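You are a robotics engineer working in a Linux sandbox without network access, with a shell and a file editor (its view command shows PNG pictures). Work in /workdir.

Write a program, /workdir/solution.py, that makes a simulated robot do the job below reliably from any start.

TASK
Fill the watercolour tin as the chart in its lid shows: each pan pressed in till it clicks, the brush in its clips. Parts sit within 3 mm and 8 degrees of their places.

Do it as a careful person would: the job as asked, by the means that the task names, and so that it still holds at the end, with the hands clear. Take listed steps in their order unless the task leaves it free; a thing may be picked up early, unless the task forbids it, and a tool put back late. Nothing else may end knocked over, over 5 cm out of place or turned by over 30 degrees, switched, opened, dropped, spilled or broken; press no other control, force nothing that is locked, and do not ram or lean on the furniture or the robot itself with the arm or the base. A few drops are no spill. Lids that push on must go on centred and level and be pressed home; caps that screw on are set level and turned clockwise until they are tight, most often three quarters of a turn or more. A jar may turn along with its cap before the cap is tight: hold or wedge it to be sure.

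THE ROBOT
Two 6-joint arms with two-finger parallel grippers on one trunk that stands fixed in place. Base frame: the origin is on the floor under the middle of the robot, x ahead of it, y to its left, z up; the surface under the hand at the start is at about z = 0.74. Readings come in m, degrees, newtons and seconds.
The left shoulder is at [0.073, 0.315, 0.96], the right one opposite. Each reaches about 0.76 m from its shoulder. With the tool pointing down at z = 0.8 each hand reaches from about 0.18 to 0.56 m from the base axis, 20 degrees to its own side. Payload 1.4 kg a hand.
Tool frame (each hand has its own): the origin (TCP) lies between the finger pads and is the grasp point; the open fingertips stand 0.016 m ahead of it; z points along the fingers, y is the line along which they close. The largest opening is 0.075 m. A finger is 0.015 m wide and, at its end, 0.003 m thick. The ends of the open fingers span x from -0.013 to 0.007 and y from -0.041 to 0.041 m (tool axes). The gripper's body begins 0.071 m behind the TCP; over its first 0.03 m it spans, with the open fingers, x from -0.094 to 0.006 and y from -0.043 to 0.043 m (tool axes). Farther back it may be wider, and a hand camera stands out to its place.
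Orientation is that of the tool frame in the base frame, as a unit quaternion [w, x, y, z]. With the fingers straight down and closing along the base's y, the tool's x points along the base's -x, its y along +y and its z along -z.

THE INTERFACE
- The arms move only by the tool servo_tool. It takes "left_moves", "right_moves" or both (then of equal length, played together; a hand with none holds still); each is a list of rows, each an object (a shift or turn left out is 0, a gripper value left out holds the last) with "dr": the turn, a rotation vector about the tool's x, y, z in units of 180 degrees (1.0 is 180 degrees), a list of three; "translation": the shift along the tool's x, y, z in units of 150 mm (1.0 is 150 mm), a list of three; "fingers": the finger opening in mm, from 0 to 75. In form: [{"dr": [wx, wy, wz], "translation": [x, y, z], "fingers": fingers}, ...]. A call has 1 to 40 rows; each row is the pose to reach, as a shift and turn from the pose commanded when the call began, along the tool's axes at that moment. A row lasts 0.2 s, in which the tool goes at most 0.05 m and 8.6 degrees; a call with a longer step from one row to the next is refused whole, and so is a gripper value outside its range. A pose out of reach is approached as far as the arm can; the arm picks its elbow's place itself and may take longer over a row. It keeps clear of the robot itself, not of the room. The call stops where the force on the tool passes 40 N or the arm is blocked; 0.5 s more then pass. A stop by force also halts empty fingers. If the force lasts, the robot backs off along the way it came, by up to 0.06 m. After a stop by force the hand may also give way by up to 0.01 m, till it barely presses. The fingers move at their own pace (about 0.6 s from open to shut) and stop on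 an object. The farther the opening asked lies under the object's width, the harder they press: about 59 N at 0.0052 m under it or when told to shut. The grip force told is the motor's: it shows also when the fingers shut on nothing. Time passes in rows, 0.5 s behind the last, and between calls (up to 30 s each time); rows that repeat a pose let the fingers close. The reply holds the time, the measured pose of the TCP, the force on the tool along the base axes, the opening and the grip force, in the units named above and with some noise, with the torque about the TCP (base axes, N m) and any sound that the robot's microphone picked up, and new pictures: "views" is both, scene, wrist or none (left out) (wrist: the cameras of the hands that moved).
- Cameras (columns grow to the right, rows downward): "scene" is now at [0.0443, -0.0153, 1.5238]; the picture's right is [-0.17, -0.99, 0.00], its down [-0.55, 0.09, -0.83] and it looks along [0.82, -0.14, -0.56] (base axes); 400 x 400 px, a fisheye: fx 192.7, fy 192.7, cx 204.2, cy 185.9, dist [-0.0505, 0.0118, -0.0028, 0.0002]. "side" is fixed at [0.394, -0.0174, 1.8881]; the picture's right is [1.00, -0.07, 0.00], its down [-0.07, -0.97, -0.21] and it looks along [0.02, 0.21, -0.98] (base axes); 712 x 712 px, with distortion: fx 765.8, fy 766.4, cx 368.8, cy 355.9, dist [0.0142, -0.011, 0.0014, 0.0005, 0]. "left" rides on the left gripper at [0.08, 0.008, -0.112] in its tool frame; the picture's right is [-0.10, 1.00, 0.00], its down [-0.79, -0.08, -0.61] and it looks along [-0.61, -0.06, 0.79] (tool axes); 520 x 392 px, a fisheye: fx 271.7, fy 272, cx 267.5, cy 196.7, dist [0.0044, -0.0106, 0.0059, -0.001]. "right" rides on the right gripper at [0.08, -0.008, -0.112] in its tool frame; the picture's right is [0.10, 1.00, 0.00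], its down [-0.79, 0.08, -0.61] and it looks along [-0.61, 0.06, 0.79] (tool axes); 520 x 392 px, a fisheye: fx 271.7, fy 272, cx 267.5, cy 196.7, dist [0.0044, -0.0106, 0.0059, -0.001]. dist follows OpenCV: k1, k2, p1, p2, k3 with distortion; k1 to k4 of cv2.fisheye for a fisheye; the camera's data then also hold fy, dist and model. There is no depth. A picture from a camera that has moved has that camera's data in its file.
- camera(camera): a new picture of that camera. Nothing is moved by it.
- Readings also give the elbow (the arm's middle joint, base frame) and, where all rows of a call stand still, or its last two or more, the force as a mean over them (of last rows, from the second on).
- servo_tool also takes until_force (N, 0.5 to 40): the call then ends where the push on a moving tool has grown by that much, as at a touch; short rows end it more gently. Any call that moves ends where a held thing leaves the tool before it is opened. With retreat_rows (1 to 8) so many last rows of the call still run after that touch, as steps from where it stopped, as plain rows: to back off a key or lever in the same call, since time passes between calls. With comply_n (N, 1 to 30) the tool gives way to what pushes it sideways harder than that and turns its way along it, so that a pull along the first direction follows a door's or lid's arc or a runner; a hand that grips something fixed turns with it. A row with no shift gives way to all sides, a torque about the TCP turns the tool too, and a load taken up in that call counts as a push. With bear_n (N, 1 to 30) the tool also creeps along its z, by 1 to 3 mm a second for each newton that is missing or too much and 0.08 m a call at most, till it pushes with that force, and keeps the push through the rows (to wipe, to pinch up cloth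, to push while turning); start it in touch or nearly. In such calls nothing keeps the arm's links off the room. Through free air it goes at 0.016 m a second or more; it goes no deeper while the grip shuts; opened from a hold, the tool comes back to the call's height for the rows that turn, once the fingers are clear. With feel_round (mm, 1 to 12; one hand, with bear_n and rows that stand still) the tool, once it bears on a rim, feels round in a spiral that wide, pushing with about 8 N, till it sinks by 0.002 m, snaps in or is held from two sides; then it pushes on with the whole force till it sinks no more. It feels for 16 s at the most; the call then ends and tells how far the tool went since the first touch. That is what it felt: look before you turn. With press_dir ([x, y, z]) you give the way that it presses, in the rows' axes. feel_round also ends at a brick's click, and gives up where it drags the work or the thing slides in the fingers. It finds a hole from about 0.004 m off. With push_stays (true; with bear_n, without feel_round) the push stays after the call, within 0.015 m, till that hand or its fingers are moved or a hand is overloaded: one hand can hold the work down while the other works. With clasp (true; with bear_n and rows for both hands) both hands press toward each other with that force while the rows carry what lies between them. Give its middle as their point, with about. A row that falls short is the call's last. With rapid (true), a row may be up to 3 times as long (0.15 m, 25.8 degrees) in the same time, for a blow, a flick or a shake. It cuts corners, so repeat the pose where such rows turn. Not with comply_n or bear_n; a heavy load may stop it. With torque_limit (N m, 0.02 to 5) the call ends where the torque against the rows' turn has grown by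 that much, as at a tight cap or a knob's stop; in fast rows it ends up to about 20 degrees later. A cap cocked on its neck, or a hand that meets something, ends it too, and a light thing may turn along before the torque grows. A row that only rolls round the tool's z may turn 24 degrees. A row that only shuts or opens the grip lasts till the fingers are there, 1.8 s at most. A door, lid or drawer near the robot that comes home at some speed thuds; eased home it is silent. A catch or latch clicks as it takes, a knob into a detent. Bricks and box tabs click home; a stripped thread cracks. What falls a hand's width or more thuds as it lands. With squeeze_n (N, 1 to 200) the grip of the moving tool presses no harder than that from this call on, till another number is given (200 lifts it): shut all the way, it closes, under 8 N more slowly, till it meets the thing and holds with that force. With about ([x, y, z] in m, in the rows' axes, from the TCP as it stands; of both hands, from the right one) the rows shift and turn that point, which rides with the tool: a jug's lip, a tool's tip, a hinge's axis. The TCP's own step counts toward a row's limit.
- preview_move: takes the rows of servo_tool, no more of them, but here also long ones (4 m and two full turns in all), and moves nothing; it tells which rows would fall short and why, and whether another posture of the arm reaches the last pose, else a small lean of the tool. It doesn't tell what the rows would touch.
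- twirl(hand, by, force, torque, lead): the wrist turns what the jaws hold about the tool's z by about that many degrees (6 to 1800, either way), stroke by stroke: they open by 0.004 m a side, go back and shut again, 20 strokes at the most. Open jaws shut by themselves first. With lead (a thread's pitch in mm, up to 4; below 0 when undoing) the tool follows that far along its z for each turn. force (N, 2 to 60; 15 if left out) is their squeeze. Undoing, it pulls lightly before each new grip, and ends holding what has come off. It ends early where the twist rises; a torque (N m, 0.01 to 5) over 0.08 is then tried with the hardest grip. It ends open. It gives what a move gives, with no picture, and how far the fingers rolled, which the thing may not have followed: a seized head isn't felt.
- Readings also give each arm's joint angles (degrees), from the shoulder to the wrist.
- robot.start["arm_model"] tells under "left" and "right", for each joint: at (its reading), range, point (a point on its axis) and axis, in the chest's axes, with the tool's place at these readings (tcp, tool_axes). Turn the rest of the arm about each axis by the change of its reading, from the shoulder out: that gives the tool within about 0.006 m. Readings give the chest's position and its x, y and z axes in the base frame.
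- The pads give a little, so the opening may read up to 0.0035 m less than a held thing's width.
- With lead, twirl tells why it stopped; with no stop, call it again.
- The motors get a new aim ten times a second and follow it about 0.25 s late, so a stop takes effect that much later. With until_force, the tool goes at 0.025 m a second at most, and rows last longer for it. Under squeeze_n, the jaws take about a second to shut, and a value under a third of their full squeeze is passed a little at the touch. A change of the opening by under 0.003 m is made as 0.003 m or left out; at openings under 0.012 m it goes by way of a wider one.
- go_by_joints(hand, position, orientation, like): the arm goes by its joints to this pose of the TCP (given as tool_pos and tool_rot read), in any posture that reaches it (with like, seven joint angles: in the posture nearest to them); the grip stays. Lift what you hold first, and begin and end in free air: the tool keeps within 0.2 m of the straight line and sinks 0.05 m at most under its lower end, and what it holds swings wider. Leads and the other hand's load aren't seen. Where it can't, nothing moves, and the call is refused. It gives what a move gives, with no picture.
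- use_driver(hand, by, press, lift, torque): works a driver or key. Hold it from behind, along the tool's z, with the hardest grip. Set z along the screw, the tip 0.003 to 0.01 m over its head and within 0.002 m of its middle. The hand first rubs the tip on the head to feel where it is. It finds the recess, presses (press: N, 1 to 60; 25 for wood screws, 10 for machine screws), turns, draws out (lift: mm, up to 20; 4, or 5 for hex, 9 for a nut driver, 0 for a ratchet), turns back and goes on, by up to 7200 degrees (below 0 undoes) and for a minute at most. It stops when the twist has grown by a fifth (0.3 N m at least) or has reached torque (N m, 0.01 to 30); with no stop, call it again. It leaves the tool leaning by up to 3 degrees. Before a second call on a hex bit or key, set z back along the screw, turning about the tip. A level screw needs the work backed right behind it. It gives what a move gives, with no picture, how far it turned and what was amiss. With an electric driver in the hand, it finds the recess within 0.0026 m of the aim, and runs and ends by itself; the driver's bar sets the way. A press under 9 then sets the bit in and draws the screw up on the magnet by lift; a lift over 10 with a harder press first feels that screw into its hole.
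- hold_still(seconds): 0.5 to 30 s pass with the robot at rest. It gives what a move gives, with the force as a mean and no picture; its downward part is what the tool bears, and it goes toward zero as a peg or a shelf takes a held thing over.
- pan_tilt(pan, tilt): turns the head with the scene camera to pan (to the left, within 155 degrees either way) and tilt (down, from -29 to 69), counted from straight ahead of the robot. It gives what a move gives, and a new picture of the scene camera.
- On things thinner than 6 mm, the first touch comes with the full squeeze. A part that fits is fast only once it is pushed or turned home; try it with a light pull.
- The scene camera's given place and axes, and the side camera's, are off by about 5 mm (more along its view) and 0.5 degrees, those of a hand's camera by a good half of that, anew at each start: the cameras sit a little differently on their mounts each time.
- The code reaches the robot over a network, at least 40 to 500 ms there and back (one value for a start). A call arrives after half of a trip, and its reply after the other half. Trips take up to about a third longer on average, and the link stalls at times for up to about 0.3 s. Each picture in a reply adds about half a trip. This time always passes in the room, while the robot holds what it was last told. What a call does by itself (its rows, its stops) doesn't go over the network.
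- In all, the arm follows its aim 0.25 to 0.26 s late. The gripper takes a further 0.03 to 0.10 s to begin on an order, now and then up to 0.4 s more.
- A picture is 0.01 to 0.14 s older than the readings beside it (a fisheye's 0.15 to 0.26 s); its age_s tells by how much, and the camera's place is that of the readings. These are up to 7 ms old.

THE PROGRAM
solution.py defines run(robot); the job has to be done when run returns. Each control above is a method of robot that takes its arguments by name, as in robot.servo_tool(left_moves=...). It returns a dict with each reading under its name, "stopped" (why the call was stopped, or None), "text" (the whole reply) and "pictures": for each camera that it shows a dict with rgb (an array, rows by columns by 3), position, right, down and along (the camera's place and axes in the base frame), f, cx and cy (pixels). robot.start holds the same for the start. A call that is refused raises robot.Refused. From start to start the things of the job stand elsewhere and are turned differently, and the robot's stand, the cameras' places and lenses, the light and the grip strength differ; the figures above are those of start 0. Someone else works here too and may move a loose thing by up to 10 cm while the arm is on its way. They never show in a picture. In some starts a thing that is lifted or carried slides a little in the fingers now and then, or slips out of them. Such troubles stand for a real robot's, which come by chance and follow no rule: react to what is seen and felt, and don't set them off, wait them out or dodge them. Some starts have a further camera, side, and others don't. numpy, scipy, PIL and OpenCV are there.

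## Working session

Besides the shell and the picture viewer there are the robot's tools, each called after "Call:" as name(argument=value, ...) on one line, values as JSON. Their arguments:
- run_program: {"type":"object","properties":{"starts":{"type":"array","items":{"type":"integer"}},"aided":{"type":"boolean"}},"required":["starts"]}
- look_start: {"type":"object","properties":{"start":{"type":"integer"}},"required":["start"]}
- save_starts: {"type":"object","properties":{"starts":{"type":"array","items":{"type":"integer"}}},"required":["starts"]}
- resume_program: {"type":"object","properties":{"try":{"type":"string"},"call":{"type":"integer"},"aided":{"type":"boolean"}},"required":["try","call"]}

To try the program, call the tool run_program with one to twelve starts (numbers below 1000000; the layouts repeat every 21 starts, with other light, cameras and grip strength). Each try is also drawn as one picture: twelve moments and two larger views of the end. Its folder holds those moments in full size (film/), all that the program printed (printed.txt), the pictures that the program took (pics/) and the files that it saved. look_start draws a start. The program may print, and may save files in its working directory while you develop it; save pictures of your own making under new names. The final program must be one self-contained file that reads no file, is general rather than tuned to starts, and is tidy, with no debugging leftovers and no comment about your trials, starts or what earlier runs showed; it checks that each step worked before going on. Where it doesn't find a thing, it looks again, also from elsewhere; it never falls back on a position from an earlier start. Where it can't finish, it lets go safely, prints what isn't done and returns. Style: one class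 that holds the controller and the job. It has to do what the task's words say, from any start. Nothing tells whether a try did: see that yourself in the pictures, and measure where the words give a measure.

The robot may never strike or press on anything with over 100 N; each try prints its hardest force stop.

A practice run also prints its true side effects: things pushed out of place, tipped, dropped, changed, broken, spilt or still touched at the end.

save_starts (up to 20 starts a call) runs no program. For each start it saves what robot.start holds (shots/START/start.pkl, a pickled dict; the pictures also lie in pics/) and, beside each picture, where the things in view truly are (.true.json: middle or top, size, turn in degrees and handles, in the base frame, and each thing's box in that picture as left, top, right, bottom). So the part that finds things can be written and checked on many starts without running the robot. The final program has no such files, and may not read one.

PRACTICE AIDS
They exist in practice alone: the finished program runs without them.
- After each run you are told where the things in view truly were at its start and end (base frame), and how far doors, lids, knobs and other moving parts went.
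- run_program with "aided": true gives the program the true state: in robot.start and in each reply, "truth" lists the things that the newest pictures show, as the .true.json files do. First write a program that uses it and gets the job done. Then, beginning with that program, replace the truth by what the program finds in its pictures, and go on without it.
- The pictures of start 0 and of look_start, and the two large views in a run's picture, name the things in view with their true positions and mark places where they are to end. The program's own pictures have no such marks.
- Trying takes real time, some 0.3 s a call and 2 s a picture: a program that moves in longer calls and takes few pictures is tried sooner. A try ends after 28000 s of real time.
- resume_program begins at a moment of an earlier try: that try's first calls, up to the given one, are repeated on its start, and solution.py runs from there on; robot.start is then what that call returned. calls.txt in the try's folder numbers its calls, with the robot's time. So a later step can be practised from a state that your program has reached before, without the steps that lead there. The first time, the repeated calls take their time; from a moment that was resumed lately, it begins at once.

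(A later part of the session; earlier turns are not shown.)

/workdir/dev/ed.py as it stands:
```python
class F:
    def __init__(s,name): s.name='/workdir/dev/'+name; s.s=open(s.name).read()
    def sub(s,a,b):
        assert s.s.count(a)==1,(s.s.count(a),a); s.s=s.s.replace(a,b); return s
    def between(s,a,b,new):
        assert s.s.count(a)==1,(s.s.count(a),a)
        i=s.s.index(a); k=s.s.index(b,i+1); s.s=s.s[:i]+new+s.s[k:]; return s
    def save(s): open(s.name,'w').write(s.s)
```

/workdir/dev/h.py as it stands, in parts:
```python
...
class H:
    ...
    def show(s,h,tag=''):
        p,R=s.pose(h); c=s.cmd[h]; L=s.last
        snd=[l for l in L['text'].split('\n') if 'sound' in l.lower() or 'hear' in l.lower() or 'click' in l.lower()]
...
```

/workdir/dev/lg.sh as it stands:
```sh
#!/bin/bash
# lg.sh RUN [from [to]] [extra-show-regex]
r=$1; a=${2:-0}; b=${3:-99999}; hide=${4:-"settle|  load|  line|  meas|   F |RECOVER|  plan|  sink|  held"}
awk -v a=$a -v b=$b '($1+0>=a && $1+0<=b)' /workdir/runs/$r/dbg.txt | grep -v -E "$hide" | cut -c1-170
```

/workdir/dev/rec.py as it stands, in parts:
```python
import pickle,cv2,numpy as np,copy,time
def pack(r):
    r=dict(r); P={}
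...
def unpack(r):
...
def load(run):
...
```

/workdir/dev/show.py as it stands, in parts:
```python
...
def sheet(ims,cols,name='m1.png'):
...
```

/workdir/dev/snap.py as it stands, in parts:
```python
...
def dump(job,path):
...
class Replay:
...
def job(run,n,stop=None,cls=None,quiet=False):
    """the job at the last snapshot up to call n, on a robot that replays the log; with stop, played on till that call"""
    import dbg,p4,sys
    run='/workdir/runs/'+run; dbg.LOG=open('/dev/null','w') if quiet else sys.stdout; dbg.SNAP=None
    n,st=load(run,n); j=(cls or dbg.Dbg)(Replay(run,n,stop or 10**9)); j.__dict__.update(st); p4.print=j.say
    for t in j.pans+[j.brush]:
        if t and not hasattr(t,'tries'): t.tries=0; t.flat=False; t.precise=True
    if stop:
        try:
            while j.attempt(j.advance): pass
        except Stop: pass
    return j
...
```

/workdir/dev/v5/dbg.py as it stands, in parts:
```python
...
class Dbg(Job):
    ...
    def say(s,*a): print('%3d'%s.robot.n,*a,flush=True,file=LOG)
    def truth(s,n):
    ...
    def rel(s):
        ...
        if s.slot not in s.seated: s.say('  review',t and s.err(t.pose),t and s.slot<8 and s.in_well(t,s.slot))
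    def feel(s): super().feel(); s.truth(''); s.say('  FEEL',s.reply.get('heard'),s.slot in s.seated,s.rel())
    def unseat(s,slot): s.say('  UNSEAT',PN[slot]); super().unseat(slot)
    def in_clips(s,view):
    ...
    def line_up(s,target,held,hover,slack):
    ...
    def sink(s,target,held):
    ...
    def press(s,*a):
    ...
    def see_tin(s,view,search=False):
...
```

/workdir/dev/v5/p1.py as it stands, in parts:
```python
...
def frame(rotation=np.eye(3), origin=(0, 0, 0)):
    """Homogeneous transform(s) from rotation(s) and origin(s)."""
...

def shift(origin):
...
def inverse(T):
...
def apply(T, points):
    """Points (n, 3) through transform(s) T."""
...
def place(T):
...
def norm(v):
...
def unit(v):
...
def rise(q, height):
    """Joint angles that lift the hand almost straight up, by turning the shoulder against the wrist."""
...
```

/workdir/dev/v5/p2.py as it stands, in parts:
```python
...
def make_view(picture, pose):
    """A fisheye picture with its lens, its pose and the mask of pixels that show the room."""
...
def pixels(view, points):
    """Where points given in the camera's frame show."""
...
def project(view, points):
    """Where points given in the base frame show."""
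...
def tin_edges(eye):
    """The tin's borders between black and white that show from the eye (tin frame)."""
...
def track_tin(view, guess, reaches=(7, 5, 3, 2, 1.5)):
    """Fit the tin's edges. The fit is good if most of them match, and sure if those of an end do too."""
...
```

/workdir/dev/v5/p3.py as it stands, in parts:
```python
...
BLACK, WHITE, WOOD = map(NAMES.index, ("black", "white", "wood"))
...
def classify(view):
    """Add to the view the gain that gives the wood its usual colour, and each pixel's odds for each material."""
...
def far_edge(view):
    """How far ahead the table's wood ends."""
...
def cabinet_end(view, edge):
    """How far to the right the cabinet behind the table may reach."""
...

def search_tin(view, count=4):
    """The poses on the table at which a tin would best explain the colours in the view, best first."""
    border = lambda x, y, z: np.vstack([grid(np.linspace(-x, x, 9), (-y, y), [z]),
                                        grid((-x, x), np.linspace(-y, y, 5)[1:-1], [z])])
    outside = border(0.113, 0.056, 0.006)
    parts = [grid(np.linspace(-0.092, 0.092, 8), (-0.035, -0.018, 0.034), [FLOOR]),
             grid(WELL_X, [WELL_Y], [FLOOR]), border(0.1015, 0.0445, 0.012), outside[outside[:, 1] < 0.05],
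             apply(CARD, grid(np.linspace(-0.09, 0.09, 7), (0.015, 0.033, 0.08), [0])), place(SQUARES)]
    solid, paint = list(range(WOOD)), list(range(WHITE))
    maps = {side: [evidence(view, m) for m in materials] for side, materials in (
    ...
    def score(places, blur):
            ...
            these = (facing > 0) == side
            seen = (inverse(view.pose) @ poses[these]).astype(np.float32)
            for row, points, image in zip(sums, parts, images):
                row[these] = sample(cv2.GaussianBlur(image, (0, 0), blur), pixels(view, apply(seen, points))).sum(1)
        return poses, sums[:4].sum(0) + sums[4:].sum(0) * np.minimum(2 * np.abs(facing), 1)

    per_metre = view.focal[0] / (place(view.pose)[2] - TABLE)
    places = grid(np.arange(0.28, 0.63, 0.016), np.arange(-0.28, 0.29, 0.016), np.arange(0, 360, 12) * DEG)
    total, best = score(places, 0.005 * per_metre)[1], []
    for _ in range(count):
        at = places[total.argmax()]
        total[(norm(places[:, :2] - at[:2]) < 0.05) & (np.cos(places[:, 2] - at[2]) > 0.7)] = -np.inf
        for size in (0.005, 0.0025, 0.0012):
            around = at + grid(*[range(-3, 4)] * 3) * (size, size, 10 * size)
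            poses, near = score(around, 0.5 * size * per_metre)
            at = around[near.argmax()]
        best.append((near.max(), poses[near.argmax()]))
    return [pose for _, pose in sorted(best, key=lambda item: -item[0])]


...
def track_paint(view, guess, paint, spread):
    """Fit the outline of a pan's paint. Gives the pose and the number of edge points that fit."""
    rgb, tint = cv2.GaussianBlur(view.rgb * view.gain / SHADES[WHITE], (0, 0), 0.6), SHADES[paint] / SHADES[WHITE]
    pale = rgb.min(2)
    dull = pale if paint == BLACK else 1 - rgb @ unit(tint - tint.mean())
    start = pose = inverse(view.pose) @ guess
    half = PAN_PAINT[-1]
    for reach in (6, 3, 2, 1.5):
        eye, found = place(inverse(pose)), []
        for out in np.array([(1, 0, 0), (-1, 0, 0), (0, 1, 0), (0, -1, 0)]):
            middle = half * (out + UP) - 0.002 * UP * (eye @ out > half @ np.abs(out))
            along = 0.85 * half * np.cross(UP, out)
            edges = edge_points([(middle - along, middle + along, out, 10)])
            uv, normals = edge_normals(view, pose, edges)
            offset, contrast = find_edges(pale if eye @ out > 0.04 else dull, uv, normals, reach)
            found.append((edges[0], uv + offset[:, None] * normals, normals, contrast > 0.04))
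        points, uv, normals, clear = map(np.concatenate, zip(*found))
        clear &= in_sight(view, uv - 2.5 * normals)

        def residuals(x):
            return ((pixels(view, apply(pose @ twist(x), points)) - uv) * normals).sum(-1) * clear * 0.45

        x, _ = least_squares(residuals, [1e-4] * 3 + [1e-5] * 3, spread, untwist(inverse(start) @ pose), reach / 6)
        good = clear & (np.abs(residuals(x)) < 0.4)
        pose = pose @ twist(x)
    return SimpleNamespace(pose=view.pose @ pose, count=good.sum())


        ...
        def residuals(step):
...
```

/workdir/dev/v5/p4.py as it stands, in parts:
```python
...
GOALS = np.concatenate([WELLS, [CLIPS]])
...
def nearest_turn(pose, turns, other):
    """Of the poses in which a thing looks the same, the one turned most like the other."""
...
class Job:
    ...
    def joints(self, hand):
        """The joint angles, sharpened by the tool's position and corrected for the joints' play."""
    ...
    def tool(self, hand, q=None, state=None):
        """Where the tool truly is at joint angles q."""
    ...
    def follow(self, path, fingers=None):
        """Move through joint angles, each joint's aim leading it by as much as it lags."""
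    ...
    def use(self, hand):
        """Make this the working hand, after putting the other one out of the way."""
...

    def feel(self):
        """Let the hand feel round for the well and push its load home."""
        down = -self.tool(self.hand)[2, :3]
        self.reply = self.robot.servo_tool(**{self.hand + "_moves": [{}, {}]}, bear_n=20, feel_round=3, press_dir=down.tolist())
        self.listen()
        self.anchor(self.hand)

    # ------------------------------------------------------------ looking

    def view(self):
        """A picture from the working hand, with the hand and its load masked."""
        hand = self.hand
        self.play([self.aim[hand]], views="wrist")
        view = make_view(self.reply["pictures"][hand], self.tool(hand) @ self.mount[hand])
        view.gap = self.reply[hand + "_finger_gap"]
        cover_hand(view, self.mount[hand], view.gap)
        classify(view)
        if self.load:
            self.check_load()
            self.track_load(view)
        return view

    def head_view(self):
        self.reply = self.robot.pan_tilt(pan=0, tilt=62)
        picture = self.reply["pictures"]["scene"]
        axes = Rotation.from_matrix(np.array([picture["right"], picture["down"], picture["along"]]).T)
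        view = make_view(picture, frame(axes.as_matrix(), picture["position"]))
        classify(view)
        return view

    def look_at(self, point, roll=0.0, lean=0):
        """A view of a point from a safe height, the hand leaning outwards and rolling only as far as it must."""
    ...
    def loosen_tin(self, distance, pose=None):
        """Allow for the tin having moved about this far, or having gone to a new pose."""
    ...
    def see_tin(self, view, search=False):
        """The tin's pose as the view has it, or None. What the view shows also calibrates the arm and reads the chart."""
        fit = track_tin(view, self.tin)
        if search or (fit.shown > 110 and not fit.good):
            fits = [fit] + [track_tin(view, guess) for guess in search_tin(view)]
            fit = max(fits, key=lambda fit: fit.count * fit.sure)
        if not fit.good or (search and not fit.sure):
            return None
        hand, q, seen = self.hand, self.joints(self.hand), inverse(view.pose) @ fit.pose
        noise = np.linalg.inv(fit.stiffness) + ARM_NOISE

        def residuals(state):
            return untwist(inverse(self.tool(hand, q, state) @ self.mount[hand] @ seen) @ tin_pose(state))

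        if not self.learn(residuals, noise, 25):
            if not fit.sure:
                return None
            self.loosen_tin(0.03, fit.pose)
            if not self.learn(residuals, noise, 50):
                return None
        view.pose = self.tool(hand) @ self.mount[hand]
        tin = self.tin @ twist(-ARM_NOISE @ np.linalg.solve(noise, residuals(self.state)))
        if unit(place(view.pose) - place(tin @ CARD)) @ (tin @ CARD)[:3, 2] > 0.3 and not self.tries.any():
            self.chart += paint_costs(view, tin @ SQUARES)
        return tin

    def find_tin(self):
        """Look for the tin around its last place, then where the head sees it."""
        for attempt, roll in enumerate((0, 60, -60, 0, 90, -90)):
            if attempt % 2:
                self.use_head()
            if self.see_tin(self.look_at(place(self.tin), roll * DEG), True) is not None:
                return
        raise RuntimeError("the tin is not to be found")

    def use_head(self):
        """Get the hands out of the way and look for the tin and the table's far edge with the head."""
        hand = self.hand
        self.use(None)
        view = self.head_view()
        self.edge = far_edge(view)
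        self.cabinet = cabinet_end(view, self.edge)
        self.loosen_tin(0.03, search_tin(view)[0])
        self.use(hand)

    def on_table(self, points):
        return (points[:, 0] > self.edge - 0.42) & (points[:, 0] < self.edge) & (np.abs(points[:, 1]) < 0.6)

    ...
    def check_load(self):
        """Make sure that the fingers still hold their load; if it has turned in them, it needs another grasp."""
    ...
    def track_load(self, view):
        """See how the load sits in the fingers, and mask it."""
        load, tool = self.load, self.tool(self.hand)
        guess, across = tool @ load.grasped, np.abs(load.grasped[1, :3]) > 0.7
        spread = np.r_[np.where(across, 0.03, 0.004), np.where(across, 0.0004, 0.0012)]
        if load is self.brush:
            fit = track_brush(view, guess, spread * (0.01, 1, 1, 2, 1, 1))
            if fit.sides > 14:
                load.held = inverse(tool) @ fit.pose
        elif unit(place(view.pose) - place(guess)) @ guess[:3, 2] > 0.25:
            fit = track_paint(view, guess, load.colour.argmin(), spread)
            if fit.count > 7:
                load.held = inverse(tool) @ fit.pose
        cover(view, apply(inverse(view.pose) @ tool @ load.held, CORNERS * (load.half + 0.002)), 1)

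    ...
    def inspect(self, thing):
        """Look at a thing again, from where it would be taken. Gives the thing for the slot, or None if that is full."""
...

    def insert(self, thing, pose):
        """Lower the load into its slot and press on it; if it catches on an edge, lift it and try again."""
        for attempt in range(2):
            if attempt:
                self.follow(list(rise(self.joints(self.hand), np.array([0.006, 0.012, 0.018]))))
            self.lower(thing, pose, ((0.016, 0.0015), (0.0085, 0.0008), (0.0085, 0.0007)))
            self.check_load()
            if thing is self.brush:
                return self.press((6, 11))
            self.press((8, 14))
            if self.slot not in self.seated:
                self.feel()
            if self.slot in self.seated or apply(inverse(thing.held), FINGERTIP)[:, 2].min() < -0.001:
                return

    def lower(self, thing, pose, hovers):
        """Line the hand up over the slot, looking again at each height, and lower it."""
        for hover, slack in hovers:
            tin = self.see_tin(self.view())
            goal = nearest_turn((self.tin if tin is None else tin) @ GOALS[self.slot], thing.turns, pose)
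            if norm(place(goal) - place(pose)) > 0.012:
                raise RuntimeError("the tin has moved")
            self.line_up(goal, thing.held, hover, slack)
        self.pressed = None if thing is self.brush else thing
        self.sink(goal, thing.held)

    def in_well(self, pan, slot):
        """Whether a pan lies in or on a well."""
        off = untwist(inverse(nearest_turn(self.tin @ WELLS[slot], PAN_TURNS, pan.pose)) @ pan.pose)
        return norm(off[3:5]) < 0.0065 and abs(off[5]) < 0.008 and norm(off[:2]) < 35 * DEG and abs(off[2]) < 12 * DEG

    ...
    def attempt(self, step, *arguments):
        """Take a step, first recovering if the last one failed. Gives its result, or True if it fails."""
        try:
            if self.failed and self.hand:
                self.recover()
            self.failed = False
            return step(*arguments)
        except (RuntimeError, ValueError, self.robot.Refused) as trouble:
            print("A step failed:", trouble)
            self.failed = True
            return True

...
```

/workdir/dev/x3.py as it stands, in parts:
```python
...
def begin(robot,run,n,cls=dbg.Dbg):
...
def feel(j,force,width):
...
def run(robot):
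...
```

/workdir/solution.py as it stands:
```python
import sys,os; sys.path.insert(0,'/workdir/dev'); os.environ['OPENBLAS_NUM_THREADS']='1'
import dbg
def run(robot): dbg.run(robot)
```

```bash
cd /workdir/dev; cat x3.py; sed -n 88,96p /workdir/runs/030_start25/calls.txt | cut -c1-200; python - <<'E'
import rec
L=rec.load('/workdir/runs/030_start25'); print(L[92][0],L[92][1],L[92][2]['text'][:1500])
E
```

```text
import sys,snap,dbg,p4,pickle,rec
from p4 import *
def prep(run,n):
    j=snap.job(run,n-1,n,None,True); snap.dump(j,'/workdir/runs/%s/st/%d.pkl'%(run,100000+n))
def begin(robot,run,n,cls=dbg.Dbg):
    dbg.LOG=open('dbg.txt','w'); j=cls(rec.Rec(robot)); j.__dict__.update(snap.load('/workdir/runs/'+run,100000+n)[1]); j.reply=robot.start; p4.print=j.say
    return j
def feel(j,force,width):
    h=j.hand; d=-j.tool(h)[2,:3]; q=j.joints(h); t=j.reply['time']
    j.reply=j.robot.servo_tool(**{h+'_moves':[{}]*2},bear_n=force,feel_round=width,press_dir=d.tolist(),views='wrist')
    j.truth(''); print(j.reply['text'][:420].replace('\n',' | ')); print('dt',j.reply['time']-t,j.reply.get('heard'),j.reply[h+'_contact_force'],(j.joints(h)-q)/DEG,j.rel())
def run(robot):
    j=begin(robot,'028_start22',544); print(j.rel())
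    feel(j,18,3)
if __name__=='__main__': prep(sys.argv[1],int(sys.argv[2]))
88 216.8 s servo_tool
89 218.5 s servo_tool
90 220.1 s servo_tool
91 221.8 s servo_tool
92 240.4 s servo_tool
93 241.2 s go_by_joints
94 242.6 s servo_tool
95 243.4 s servo_tool
96 247.6 s servo_tool
servo_tool {'right_moves': [{}, {}], 'bear_n': 20, 'feel_round': 3, 'press_dir': [0.21840554803684117, -0.020425457334132698, 0.9756443087926144]} time: 240.4
left_tool_pos: [0.2432, 0.4644, 0.9736]
left_tool_rot: [0.003, -0.358, 0.934, -0.005]
left_contact_force: [0.2, 1.7, 0.1]
left_mean force: [0.81, 0.5, 0.01]
left_moment: [0.03, 0.02, 0.03]
left_finger_gap: 0.075
left_finger_force: 0.1
left_joint angles: [-42.3, 3.8, 0.0, 102.1, 73.9, 89.3, -0.3]
left_elbow: [0.0878, 0.3251, 1.2229]
right_tool_pos: [0.5041, -0.0703, 0.7738]
right_tool_rot: [0.093, -0.652, 0.75, 0.056]
right_contact_force: [2.0, 0.3, 11.5]
right_mean force: [-2.52, -1.49, 9.04]
right_moment: [-0.03, 0.29, 0.07]
right_finger_gap: 0.0287
right_finger_force: 51.4
right_joint angles: [28.5, 59.3, 0.0, 62.1, 49.5, 81.5, -52.9]
right_elbow: [0.277, -0.1819, 1.0951]
right joints allow a turn about the tool's z of: [180.0, -60.0]
the right tool went since the first touch: [0.0, 0.0001, 0.0]
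chest position: [-0.0001, 0.0002, 0.96]
chest axes: [[1.0, 0.0, 0.0002], [0.0, 1.0, 0.0], [-0.0002, 0.0, 1.0]]
head pan, tilt: [-0.1, 62.1]
```

```bash
cd /workdir/dev; export OPENBLAS_NUM_THREADS=1; python x3.py 030_start25 91; python - <<'E'
from ed import F
F('x3.py').between('def run(robot):','if __name__','''def run(robot):
    j=begin(robot,'030_start25',91); print(j.rel())
    for w in (6,10):
        feel(j,20,w)
        if j.reply.get('heard'): break
''').sub("print(j.reply['text'][:420].replace('\\n',' | '));","print([l for l in j.reply['text'].split('\\n') if 'first touch' in l or 'stop' in l],j.truth('watercolour tin')['centre']);").save()
E
printf "import sys,os; sys.path.insert(0,'/workdir/dev')\nfrom x3 import run\n" > ../solution.py
```

```text
(no output)
```

Call:
resume_program(try="030_start25", call=91, aided=true)

```text
start 25: the program ran to its end; ended at 259 s after 2 calls; force stops 0; side effects: wc pan orange is still touched; picture: runs/031_start25/film.png
truly, at the start (base frame, m): watercolour tin middle [0.521, -0.017, 0.746], turned 82.0 degrees; travel brush middle [0.426, -0.22, 0.762], turned -90.0 degrees; gamboge pan middle [0.477, 0.189, 0.754], turned 119.0 degrees; cadmium pan middle [0.471, -0.207, 0.754], turned -22.0 degrees; crimson pan middle [0.525, 0.2, 0.754], turned -90.0 degrees; mauve pan middle [0.57, -0.231, 0.751], turned -146.0 degrees; cobalt pan middle [0.459, 0.122, 0.753], turned 178.0 degrees; viridian pan middle [0.561, 0.267, 0.754], turned 126.0 degrees; umber pan middle [0.497, -0.26, 0.754], turned -23.0 degrees; lampblack pan middle [0.427, 0.236, 0.754], turned -76.0 degrees; pan board middle [0.488, 0.2, 0.744], turned -90.0 degrees; turquoise pan middle [0.525, 0.15, 0.754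], turned -90.0 degrees; watercolour tin lid middle [0.451, -0.008, 0.795], turned to 112.0 degrees (shut 0.0, open 112.0); brush board middle [0.488, -0.22, 0.751], turned -90.0 degrees; rose pan middle [0.518, -0.201, 0.754], turned -90.0 degrees; etching paper middle [0.77, 0.14, 0.85], its own corners [[0.695, 0.045, 0.85], [0.845, 0.045, 0.85], [0.845, 0.235, 0.85], [0.695, 0.235, 0.85]], 100% lying open
truly, at the end (base frame, m): watercolour tin middle [0.521, -0.017, 0.746], turned 83.0 degrees; travel brush middle [0.426, -0.22, 0.762], turned -90.0 degrees; gamboge pan middle [0.477, 0.189, 0.754], turned 119.0 degrees; cadmium pan middle [0.507, -0.073, 0.755], turned 82.0 degrees; crimson pan middle [0.525, 0.2, 0.754], turned -90.0 degrees; mauve pan middle [0.57, -0.231, 0.751], turned -146.0 degrees; cobalt pan middle [0.459, 0.122, 0.753], turned 178.0 degrees; viridian pan middle [0.561, 0.267, 0.754], turned 126.0 degrees; umber pan middle [0.497, -0.26, 0.754], turned -23.0 degrees; lampblack pan middle [0.427, 0.236, 0.754], turned -76.0 degrees; watercolour tin lid middle [0.451, -0.008, 0.795], turned to 112.0 degrees (shut 0.0, open 112.0); rose pan middle [0.518, -0.201, 0.754], turned -90.0 degrees; brush board middle [0.488, -0.22, 0.751], turned -90.0 degrees; turquoise pan middle [0.525, 0.15, 0.754], turned -90.0 degrees; pan board middle [0.488, 0.2, 0.744], turned -90.0 degrees; etching paper middle [0.77, 0.14, 0.85], its own corners [[0.695, 0.045, 0.85], [0.845, 0.045, 0.85], [0.845, 0.235, 0.85], [0.695, 0.235, 0.85]], 100% lying open
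truly, parts that move: watercolour tin lid turns from 0 (shut) to 112 (open) degrees: 112 at the start, 112 to 112 on the way, 112 at the end
true [-4.5  0.3  4. ] yaw -1 tilt 2
['the right tool went since the first touch: [0.0008, 0.0007, 0.0]'] [0.521, -0.017, 0.746]
dt 20.0 None [-7.4, -5.9, 8.7] [ 0.8 -0.5  1.3 -2.  -1.3 -1.4] true [-3.3 -1.6  4. ] yaw -2 tilt 2
['the right tool went since the first touch: [0.0006, 0.0011, -0.0002]'] [0.521, -0.017, 0.746]
dt 16.899999999999977 None [-3.7, -3.3, 10.3] [ 0.3  1.1 -2.1  1.6 -0.5 -0.1] true [-2.3 -1.4  4. ] yaw -1 tilt 1
```

```bash
cd /workdir/dev; export OPENBLAS_NUM_THREADS=1; cp wrapper.py ../solution.py; python - <<'E'
from ed import F
F('p3.py').sub("0.002 * UP * (eye @ out > half @ np.abs(out))","0.0005 * UP * (eye @ out > half @ np.abs(out))").sub("uv + offset[:, None] * normals, normals, contrast > 0.04","uv + (offset[:, None] + 0.3) * normals, normals, contrast > 0.04").sub("* clear * 0.45","* clear * 0.22").sub("good = clear & (np.abs(residuals(x)) < 0.4)","good = clear & (np.abs(residuals(x)) < 0.25)").save()
F('p4.py').sub("spread = np.r_[np.where(across, 0.03, 0.004), np.where(across, 0.0004, 0.0012)]","spread = np.r_[np.where(across, 0.03 if load is self.brush else 0.01, 0.004), np.where(across, 0.0004, 0.0012)]").save()
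E
cat > /tmp/q4.py <<'E'
import sys; sys.path.insert(0,'/workdir/dev')
import rec,glob,show,p3,inspect,pickle,os
from p4 import *
if not os.path.exists('/tmp/heads.pkl'):
  H={}
  for run in sorted(glob.glob('/workdir/runs/0[23]*_start*'))[::-1]:
    if run.split('_')[1] in H: continue
    try: L=rec.load(run)
    except Exception: continue
    for e in L:
        if e[0]=='pan_tilt':
            r=rec.unpack(e[2]); t=[t for t in r.get('truth',[]) if t['name']=='watercolour tin']
            if t: H[run.split('_')[1]]=r['pictures']['scene'],t[0]
            break
  pickle.dump(H,open('/tmp/heads.pkl','wb'))
H=pickle.load(open('/tmp/heads.pkl','rb'))
g=dict(vars(p3)); exec(inspect.getsource(search_tin).replace('[pose for _, pose in','[(_,pose) for _, pose in'),g)
ims=[]
for k,(picture,t) in H.items():
    axes = Rotation.from_matrix(np.array([picture["right"], picture["down"], picture["along"]]).T)
    view = make_view(picture, frame(axes.as_matrix(), picture["position"])); classify(view)
    print(k,'%.2f'%far_edge(view),np.round(np.array(t['centre'][:2])*1e3),t['yaw'],' '.join('%.0f(%.0f,%.0f,%.0f)'%(s,*(place(p)-t['centre'])[:2]*1e3,(np.arctan2(p[1,0],p[0,0])/DEG-t['yaw']+180)%360-180) for s,p in g['search_tin'](view)))
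    if k in('start24','start25'):
        c=project(view,np.array([t['centre']]))[0].astype(int); sl=np.s_[c[1]-30:c[1]+25,c[0]-45:c[0]+45]
        ims+=[cv2.resize(a[sl],None,fx=5,fy=5,interpolation=0) for a in (view.rgb,np.ascontiguousarray(view.odds[...,[WOOD,WHITE,BLACK]]))]
show.sheet(ims,2)
E
python /tmp/q4.py
```

```text
start36 0.65 [510.  40.] -178.0 59(5,-1,1) 48(111,10,6) 41(9,-48,177) 40(121,-66,155)
start34 0.64 [498.  -6.] 43.0 56(1,-4,0) 38(-18,-24,1) 37(-1,-2,-180) 20(101,10,111)
start32 0.63 [477.  53.] -13.0 73(4,6,1) 50(33,-1,1) 47(14,40,180) 38(-2,73,-131)
start31 0.59 [383. -83.] 22.0 62(241,-121,-110) 61(242,-155,-110) 55(-6,15,1) 47(243,-197,-147)
start26 0.62 [440.  35.] 176.0 53(-10,-4,0) 49(200,-199,65) 46(202,-69,79) 44(202,-308,123)
start25 0.64 [521. -17.] 82.0 44(121,-158,170) 40(3,2,1) 37(121,-248,-145) 28(64,-59,-90)
start24 0.63 [513.  95.] 101.0 45(129,-305,-173) 43(123,-268,-170) 42(129,-337,142) 42(123,-253,138)
start23 0.64 [456.   6.] 164.0 56(9,6,2) 47(-6,9,2) 37(10,-4,-36) 35(-1,-29,-178)
start28 0.68 [520.  76.] 11.0 67(-1,-3,1) 43(-4,44,-180) 38(21,28,41) 31(-13,60,-144)
start22 0.69 [519. -97.] 23.0 54(-10,9,0) 43(-21,4,-0) 36(23,23,0) 27(-11,14,-178)
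start21 0.68 [527.  88.] -85.0 82(-6,6,0) 54(58,-45,88) 49(51,11,-1) 48(46,67,-84)
start27 0.64 [426. 117.] -12.0 77(6,8,1) 45(9,28,168) 42(-8,73,-126) 40(78,49,64)
start30 0.63 [432. -70.] 96.0 46(-9,-6,1) 42(210,-194,147) 41(210,-151,165) 40(210,-236,-159)
start29 0.65 [425. -67.] 71.0 52(8,1,2) 39(204,-161,-162) 36(205,-132,-161) 35(216,-151,155)
```

View /workdir/dev/m1.png

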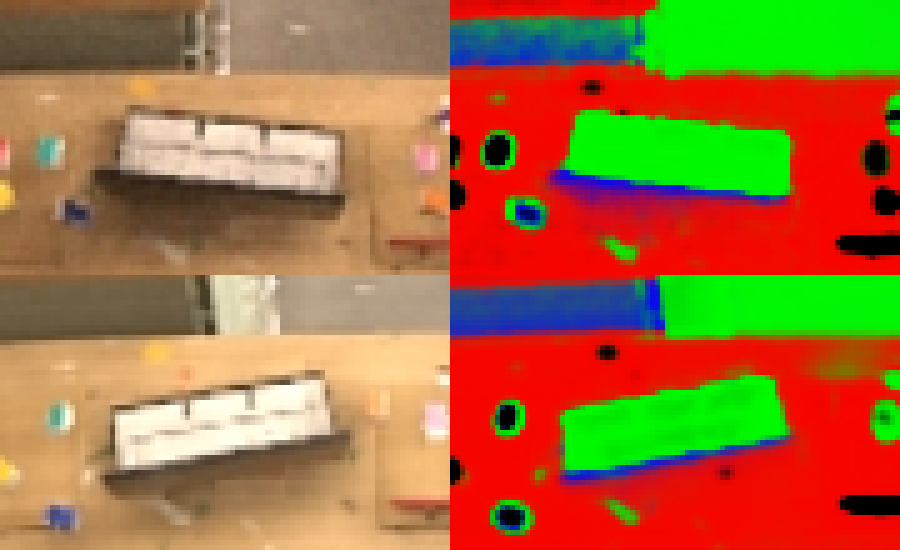

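```bash
cd /workdir/dev; export OPENBLAS_NUM_THREADS=1; python - <<'E'
from ed import F
F('p3.py').sub('''def search_tin(view, count=4):
    """The poses on the table at which''','''def search_tin(view, edge, count=4):
    """The poses on the table, short of its far edge, at which''').sub('''    total, best = score(places, 0.005 * per_metre)[1], []
''','''    places = places[places[:, 0] + 0.103 * np.abs(np.cos(places[:, 2])) + 0.046 * np.abs(np.sin(places[:, 2])) < edge]
    total, best = score(places, 0.005 * per_metre)[1], []
''').save()
f=F('p4.py')
f.sub("for guess in search_tin(view)]","for guess in search_tin(view, self.edge)]")
f.between('    def find_tin(self):','    def on_table','''    def find_tin(self):
        """Look for the tin around its last place, then wherever the head sees something like it."""
        for choice, roll in ((None, 0), (0, 60), (None, -60), (1, 0), (2, 0), (0, 0), (None, 90), (None, -90)):
            if choice is not None:
                self.use_head(choice)
            if self.see_tin(self.look_at(place(self.tin), roll * DEG), True) is not None:
                return
        raise RuntimeError("the tin is not to be found")

    def use_head(self, choice=0):
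        """Get the hands out of the way and look for the tin and the table's far edge with the head."""
        hand = self.hand
        self.use(None)
        view = self.head_view()
        self.edge = far_edge(view)
        self.cabinet = cabinet_end(view, self.edge)
        self.loosen_tin(0.03, search_tin(view, self.edge)[choice])
        self.use(hand)

''')
f.between('    def feel(self):','    # ------------------------------------------------------------ looking','')
f.between('    def insert(self, thing, pose):','    def in_well','''    def insert(self, thing, pose):
        """Lower the load into its slot and press on it.

        If it catches on an edge, try a little nearer to the camera and a little farther, as distance is seen least well.
        """
        self.lower(thing, pose, ((0.016, 0.0015), (0.0085, 0.0008), (0.0085, 0.0007)))
        for offset in (-0.002, 0.002, None):
            self.check_load()
            self.press((6, 11) if thing is self.brush else (8, 14, 19))
            fingers_first = apply(inverse(thing.held), FINGERTIP)[:, 2].min() < -0.001
            if thing is self.brush or self.slot in self.seated or fingers_first or offset is None:
                return
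            self.follow(list(rise(self.joints(self.hand), np.array([0.004, 0.008, 0.012]))))
            self.lower(thing, pose, ((0.0085, 0.0008), (0.0085, 0.0007)), offset)

    def lower(self, thing, pose, hovers, offset=0.0):
        """Line the hand up over the slot, looking again at each height, and lower it."""
        for hover, slack in hovers:
            tin = self.see_tin(self.view())
            goal = nearest_turn((self.tin if tin is None else tin) @ GOALS[self.slot], thing.turns, pose)
            if norm(place(goal) - place(pose)) > 0.012:
                raise RuntimeError("the tin has moved")
            goal = shift(offset * unit(self.tool(self.hand)[:3, 0] * (1, 1, 0))) @ goal
            self.line_up(goal, thing.held, hover, slack)
        self.pressed = None if thing is self.brush else thing
        self.sink(goal, thing.held)

''')
f.save()
F('dbg.py').sub("    def feel(s): super().feel(); s.truth(''); s.say('  FEEL',s.reply.get('heard'),s.slot in s.seated,s.rel())\n","").save()
E
sed -i "s/g\['search_tin'\](view)/g['search_tin'](view,far_edge(view))/" /tmp/q4.py; python /tmp/q4.py; cd ..; for r in 25 36 34; do echo; dev/lg.sh 030_start$r 49 | grep -v "heard\|FEEL\|stock\|review\|no tin\|POKE" | cut -c1-75 | awk '/HANDLE/{printf "\n%s %s %s|",$1,$3,$5; next} {$1=""; printf "%s|",$0}' | sed 's/ pan//g; s/A step failed://g' | cut -c1-150; done
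```

```text
start36 0.65 [510.  40.] -178.0 59(5,-1,1) 41(9,-48,177) 38(4,8,33) 35(32,-30,-161)
start34 0.64 [498.  -6.] 43.0 56(1,-4,0) 38(-18,-24,1) 37(-1,-2,-180) 25(9,-25,-28)
start32 0.63 [477.  53.] -13.0 73(4,6,1) 47(14,40,180) 38(-2,73,-131) 36(24,28,45)
start31 0.59 [383. -83.] 22.0 55(-6,15,1) 44(15,23,2) 39(-11,31,-179) 38(-29,4,-0)
start26 0.62 [440.  35.] 176.0 53(-10,-4,0) 35(-7,-47,-177) 31(-12,-17,-33) 23(1,-45,-122)
start25 0.64 [521. -17.] 82.0 40(3,2,1) 24(6,31,2) 23(8,3,-179) 13(-12,49,55)
start24 0.63 [513.  95.] 101.0 38(3,9,1) 36(81,-324,161) 28(65,-349,140) 23(49,-396,-167)
start23 0.64 [456.   6.] 164.0 56(9,6,2) 47(-6,9,2) 37(10,-4,-36) 35(-1,-29,-178)
start28 0.68 [520.  76.] 11.0 67(-1,-3,1) 43(-4,44,-180) 38(21,28,41) 31(-13,60,-144)
start22 0.69 [519. -97.] 23.0 54(-10,9,0) 43(-21,4,-0) 36(23,23,0) 27(-11,14,-178)
start21 0.68 [527.  88.] -85.0 82(-6,6,0) 54(58,-44,88) 49(51,11,-1) 48(46,67,-84)
start27 0.64 [426. 117.] -12.0 77(6,8,1) 45(9,28,168) 42(-8,73,-126) 40(78,49,64)
start30 0.63 [432. -70.] 96.0 46(-9,-6,1) 33(-9,-24,-1) 32(-15,34,-0) 20(-3,-4,-37)
start29 0.65 [425. -67.] 71.0 52(8,1,2) 35(20,38,0) 32(0,-27,3) 24(20,4,34)

 tin moved [-1.3 10.9 0. ]| edge 0.636 tin [518.3 -14.5 82.8] chart [0 1 2 3 4 5 6 7] 7.3370276334| left [ 0.2 1. -0.1 -0.1 -3.9 -1.5 0.5 -1.1 0. -1.5
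64 cadmium t=157| tin moved [8.2 9.9 0. ]| tin moved [ -7.6 -10.4 0. ]| left cadmium true [-2.5 0.6 2. ] yaw -1 tilt 16|
114 cadmium t=297| tin moved [0.4 4. 0. ]| left cadmium true [-2.5 0.6 2. ] yaw -1 tilt 16|
133 cadmium t=338| left cadmium true [-58.4 193.2 -5. ] yaw 6 tilt 0|
154 cadmium t=391|  the thing is not where it was|
160 mauve t=404| tin moved [-13.1 -12. 0. ]| left mauve true [-102.7 195.2 -5. ] yaw 12 tilt 0|
180 mauve t=459| tin moved [-11.2 -2.5 0. ]| tin moved [ 0.7 -8.2 0. ]| DONE mauve true [0.8 0.3 0. ] yaw -1 tilt 0|
214 umber t=543| tin moved [ 0.5 10.7 0. ]| tin moved [-0.2 -9.6 0. ]| DONE umber true [-0.5 -0.8 0. ] yaw -1 tilt 0|
243 gamboge t=617| left gamboge true [ 66.2 202.8 -5. ] yaw -23 tilt 0|
268 gamboge t=685| left gamboge true [-1.6 -0. 2. ] yaw 1 tilt 14|
327 gamboge t=855| tin moved [5.1 0.4 0. ]| left gamboge true [-1.6 -0. 2. ] yaw 1 tilt 10|
345 gamboge t=894|  stopped in row 1 (right hand): the held thing left the t|  the fingers do not hold the thing|
363 crimson t=936| left crimson true [ 74.4 212.2 -5. ] yaw -23 tilt 0|
384 crimson t=996| DONE crimson true [ 0.8 -0.4 0. ] yaw 0 tilt 0|
444 cobalt t=1163| left cobalt true [-62.2 162.5 -5. ] yaw 35 tilt 0|
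470 cobalt t=1235| DONE cobalt true [ 0.2 -1.1 0. ] yaw 0 tilt 0|
506 viridian t=1327| DONE viridian true [ 0.3 -0.4 0. ] yaw 0 tilt 0|
538 lampblack t=1404| DONE lampblack true [0.5 0. 0. ] yaw 0 tilt 0|
570 cadmium t=1486| DONE cadmium true [-0.4 -0.2 0. ] yaw 0 tilt 0|
607 gamboge t=1578| DONE gamboge true [ 0.5 -0.8 0. ] yaw 0 tilt 0|
639 travel t=1660| left travel brush true [-157.7 223.2 -8. ] yaw 7 tilt 34|
659 travel t=1714| clips 50 2 [ 1. -0.5 -0. ] true [-0.3 -0.3 0. ] yaw -1 tilt 11| DONE travel brush true [-0.3 -0.3 0. ] yaw -1 tilt 11| The tin is f

 DONE gamboge true [-0.7 0.2 0. ] yaw 0 tilt 0|
79 crimson t=208| DONE crimson true [ 0.1 -0.9 0. ] yaw 1 tilt 0|
131 cobalt t=359| DONE cobalt true [0.2 0.3 0. ] yaw 0 tilt 0|
171 viridian t=470| DONE viridian true [ 0.2 -0.1 0. ] yaw 0 tilt 0|
198 lampblack t=538| DONE lampblack true [ 0.3 -1.2 0. ] yaw -1 tilt 0|
226 cadmium t=605| left cadmium true [252.6 -24.4 -2. ] yaw 56 tilt 90|
249 cadmium t=671|  the thing is not where it was|
255 mauve t=687| left mauve true [212.7 123.5 -5. ] yaw 59 tilt 0|
277 mauve t=753| DONE mauve true [ 0.3 -0.1 0. ] yaw 0 tilt 0|
316 cadmium t=870| left cadmium true [217.4 -86.2 -5. ] yaw 89 tilt 0|
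340 cadmium t=938|  the place has gone out of reach|  the place has gone out of reach|
412 umber t=1160| DONE umber true [-0.9 -0.4 0. ] yaw 0 tilt 0|
445 travel t=1244| left travel brush true [188.5 113.7 -8. ] yaw 89 tilt 34|
466 travel t=1300|  the thing is not where it was|
476 travel t=1325|  the thing is not where it was|
484 travel t=1341| left travel brush true [ 2.5 -1. 1. ] yaw 0 tilt 24|
531 travel t=1465| left travel brush true [-0. -0. 0.] yaw -1 tilt 0|
567 travel t=1549| left travel brush true [-1.1 -1. 0. ] yaw 0 tilt 23|
599 travel t=1621| clips 48 2 [-0.7 0.4 0. ] true [-1.1 -1. 0. ] yaw 0 tilt 23| The tin is filled.| t=1629 cpu 110|

 left gamboge true [-16.7 163.7 -5. ] yaw 19 tilt 0|
67 gamboge t=179| left gamboge true [0.3 0.1 1. ] yaw 0 tilt 0|
123 gamboge t=346| DONE gamboge true [0.3 0.1 0. ] yaw 0 tilt 0|
134 cadmium t=372| DONE cadmium true [0.2 0.2 0. ] yaw -1 tilt 0|
175 mauve t=490| DONE mauve true [ 0.1 -1.1 0. ] yaw -1 tilt 0|
200 viridian t=545|  the thing is not where it was, or has another colour|
205 viridian t=557|  the thing is not where it was, or has another colour|
211 viridian t=572|  the thing is not where it was, or has another colour|
217 viridian t=586|  the thing is not where it was, or has another colour|
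223 crimson t=602| DONE crimson true [ 0.9 -0.4 0. ] yaw 0 tilt 0|
256 cobalt t=684| left cobalt true [ 0.1 -1. 1. ] yaw 0 tilt 0|
293 cobalt t=791| DONE cobalt true [-0.7 -0.4 0. ] yaw 0 tilt 0|
305 umber t=820| left umber true [-257. -241.3 -2. ] yaw 54 tilt 90|
326 umber t=872| left umber true [-257. -241.3 -2. ] yaw 54 tilt 90|
347 umber t=933| left umber true [-122.1 192.2 -5. ] yaw 17 tilt 0|
369 umber t=1000| DONE umber true [-0.1 -0.9 0. ] yaw 0 tilt 0|
401 lampblack t=1087| left lampblack true [-42.7 306.8 -5. ] yaw -74 tilt 0|
421 lampblack t=1140| DONE lampblack true [-0.1 -0.9 0. ] yaw 0 tilt 0|
453 viridian t=1223| DONE viridian true [ 0.1 -0.1 0. ] yaw 0 tilt 0|
483 travel t=1294| clips 50 2 [ 1.6 -0.5 0. ] true [-0.2 -0.4 0. ] yaw 0 tilt 4| DONE travel brush true [-0.2 -0.4 0. ] yaw 0 tilt 4| The tin is fille
```

```bash
cd /workdir; export OPENBLAS_NUM_THREADS=1; dev/lg.sh 030_start36 484 602 "settle|line|  load|   F" | cut -c1-120; dev/lg.sh 030_start25 0 215 | grep "tin\|left \[\|right \[" | cut -c1-120; cat > dev/e9.py <<'E'
import sys,snap,dbg,p4,show
from p4 import *
run=sys.argv[1]; want=list(map(int,sys.argv[2:])); ims=[]
class C(dbg.Dbg):
    def see_tin(s,view,search=False):
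        prior=inverse(view.pose)@s.tin; v=copy(view); fit=track_tin(view,s.tin); r=super().see_tin(view,search)
        if s.robot.n in want:
            im=view.rgb.copy()
            for pose,c in((prior,(255,0,0)),(inverse(view.pose)@(s.tin if r is None else r),(0,255,0))):
                for p in pixels(v,apply(pose,tin_edges(place(inverse(pose)))[0])): cv2.circle(im,tuple(np.round(p).astype(int)),0,c,-1)
            cv2.putText(im,'%d %s %d/%d %s'%(s.robot.n,s.hand,fit.count,fit.shown,fit.sure),(3,14),0,.5,(255,0,255),1); ims.append(im)
        return r
dbg.LOG=open('/dev/null','w'); dbg.SNAP=None; j=C(snap.Replay('/workdir/runs/'+run,0,max(want)+1)); p4.print=j.say
try: j.run()
except snap.Stop: pass
show.sheet(ims,3)
E
cp dev/e9.py dev/v5/; cd dev/v5; cp ../snap.py ../rec.py ../show.py .; python e9.py 030_start25 16 18 66 76 78 83
```

```text
484   stock [ 271.1   -3.1 1004.7] []
484 HANDLE travel brush t=1341 err [-2.7  0.1  0.4] tilt 0/34
486   plan left final 3.9 pitch 5 w 9 up 1.00 [-27.  65. -39. -35.   3.  28.]
488   meas True err [-2.2 -3.5 -0.9] tilt 0/34 
491   meas True err [-1.1 -2.  -0.1] tilt 0/34 
494   sink n1 [-0.2 -1.5  1.4] 
495   held [ 1.9  0.  15.8] gap 0.0066 True
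495   plan left final 2.4 pitch 5 w 9 up 1.00 [-27.  66. -41. -34.   3.  28.]
498   no tin False
500   plan left final 2.5 pitch 5 w 9 up 1.00 [-27.  66. -42. -34.   3.  28.]
502   no tin False
504   no tin False
512   no tin False
524   sink n4 [-1.2  0.5  1. ] true [ 1.5 -1.   3. ] yaw 1 tilt 26
531   no tin False
531   no tin False
531   review err [ 1.3 -0.7 -1.4] tilt 0/24 False
531   left travel brush true [ 2.5 -1.   1. ] yaw 0 tilt 24
531 HANDLE travel brush t=1465 err [ 1.3 -0.7 -1.4] tilt 0/24
533   plan left final 8.1 pitch 10 w 9 up 1.00 [-28.  59. -28. -45.   6.  28.]
535   meas True err [ 0.6 -1.1 -0.6] tilt 0/24 
537   meas True err [ 0.6 -1.7 -0. ] tilt 0/24 
540   sink n2 [-0.3 -0.7  0.2] 
541   held [ 0.9 -0.  15.1] gap 0.0064 True
541   plan left final 3.5 pitch 10 w 9 up 1.00 [-28.  59. -28. -45.   6.  28.]
544   no tin False
546   plan left final 3.5 pitch 10 w 9 up 1.00 [-28.  59. -27. -45.   6.  28.]
548   no tin False
552   no tin False
555   no tin False
560   sink n3 [ 0.1 -1.   1.5] true [0.5 1.  3. ] yaw 1 tilt 2
567   no tin False
567   no tin False
567   review err [ 1.4 -1.5 -0.9] tilt 0/0 False
567   left travel brush true [-0. -0.  0.] yaw -1 tilt 0
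567 HANDLE travel brush t=1549 err [ 1.4 -1.5 -0.9] tilt 0/0
569   plan left final 7.3 pitch 10 w 9 up 1.00 [-28.  59. -28. -45.   6.  28.]
571   meas True err [ 0.5 -0.3  0.2] tilt 0/0 
573   meas True err [ 0.3 -1.7  0.3] tilt 0/0 
577   sink n2 [ 0.9 -0.8  0.7] 
578   held [ 2.1  0.  15.4] gap 0.0062 True
578   plan left final 3.1 pitch 10 w 9 up 1.00 [-28.  59. -27. -46.   6.  28.]
581   no tin False
583   plan left final 3.0 pitch 10 w 9 up 1.00 [-28.  59. -27. -46.   6.  28.]
585   no tin False
588   no tin False
592   sink n1 [-1.   0.5  1.2] true [-1.1 -1.   1. ] yaw -1 tilt 28
599   no tin False
599   no tin False
599   review err [ 0.8 -1.4 -0.5] tilt 0/23 False
599   left travel brush true [-1.1 -1.   0. ] yaw 0 tilt 23
599 HANDLE travel brush t=1621 err [ 0.8 -1.4 -0.5] tilt 0/23
601   clips 48 2 [-0.7  0.4  0. ] true [-1.1 -1.   0. ] yaw 0 tilt 23
602 The tin is filled.
602 t=1629 cpu 110
 16   tin moved [-117.6  157.8    0. ]
 18   tin moved [-4.8  0.2  0. ]
 26   tin moved [13.9 10.6  0. ]
 30   tin moved [-11.  -14.2   0. ]
 36   tin moved [-3.5 -3.8  0. ]
 48   tin moved [ 4.9 -6.1  0. ]
 52   tin moved [-1.3 10.9  0. ]
 64 edge 0.636 tin [518.3 -14.5  82.8] chart [0 1 2 3 4 5 6 7] 7.337027633408627 cpu 23
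 64 left [ 0.2  1.  -0.1 -0.1 -3.9 -1.5  0.5 -1.1  0.  -1.5  6.8  1.4]
 64 right [-0.   0.5  0.6  0.9  2.9  0.2 -0.  -0.8  0.   6.5 -7.4  0.2]
 66   tin moved [8.2 9.9 0. ]
 76   tin moved [ -7.6 -10.4   0. ]
 78   no tin False
133   tin moved [0.4 4.  0. ]
147   no tin False
154   no tin False
162   tin moved [-13.1 -12.    0. ]
180   no tin False
182   tin moved [-11.2  -2.5   0. ]
192   tin moved [ 0.7 -8.2  0. ]
```

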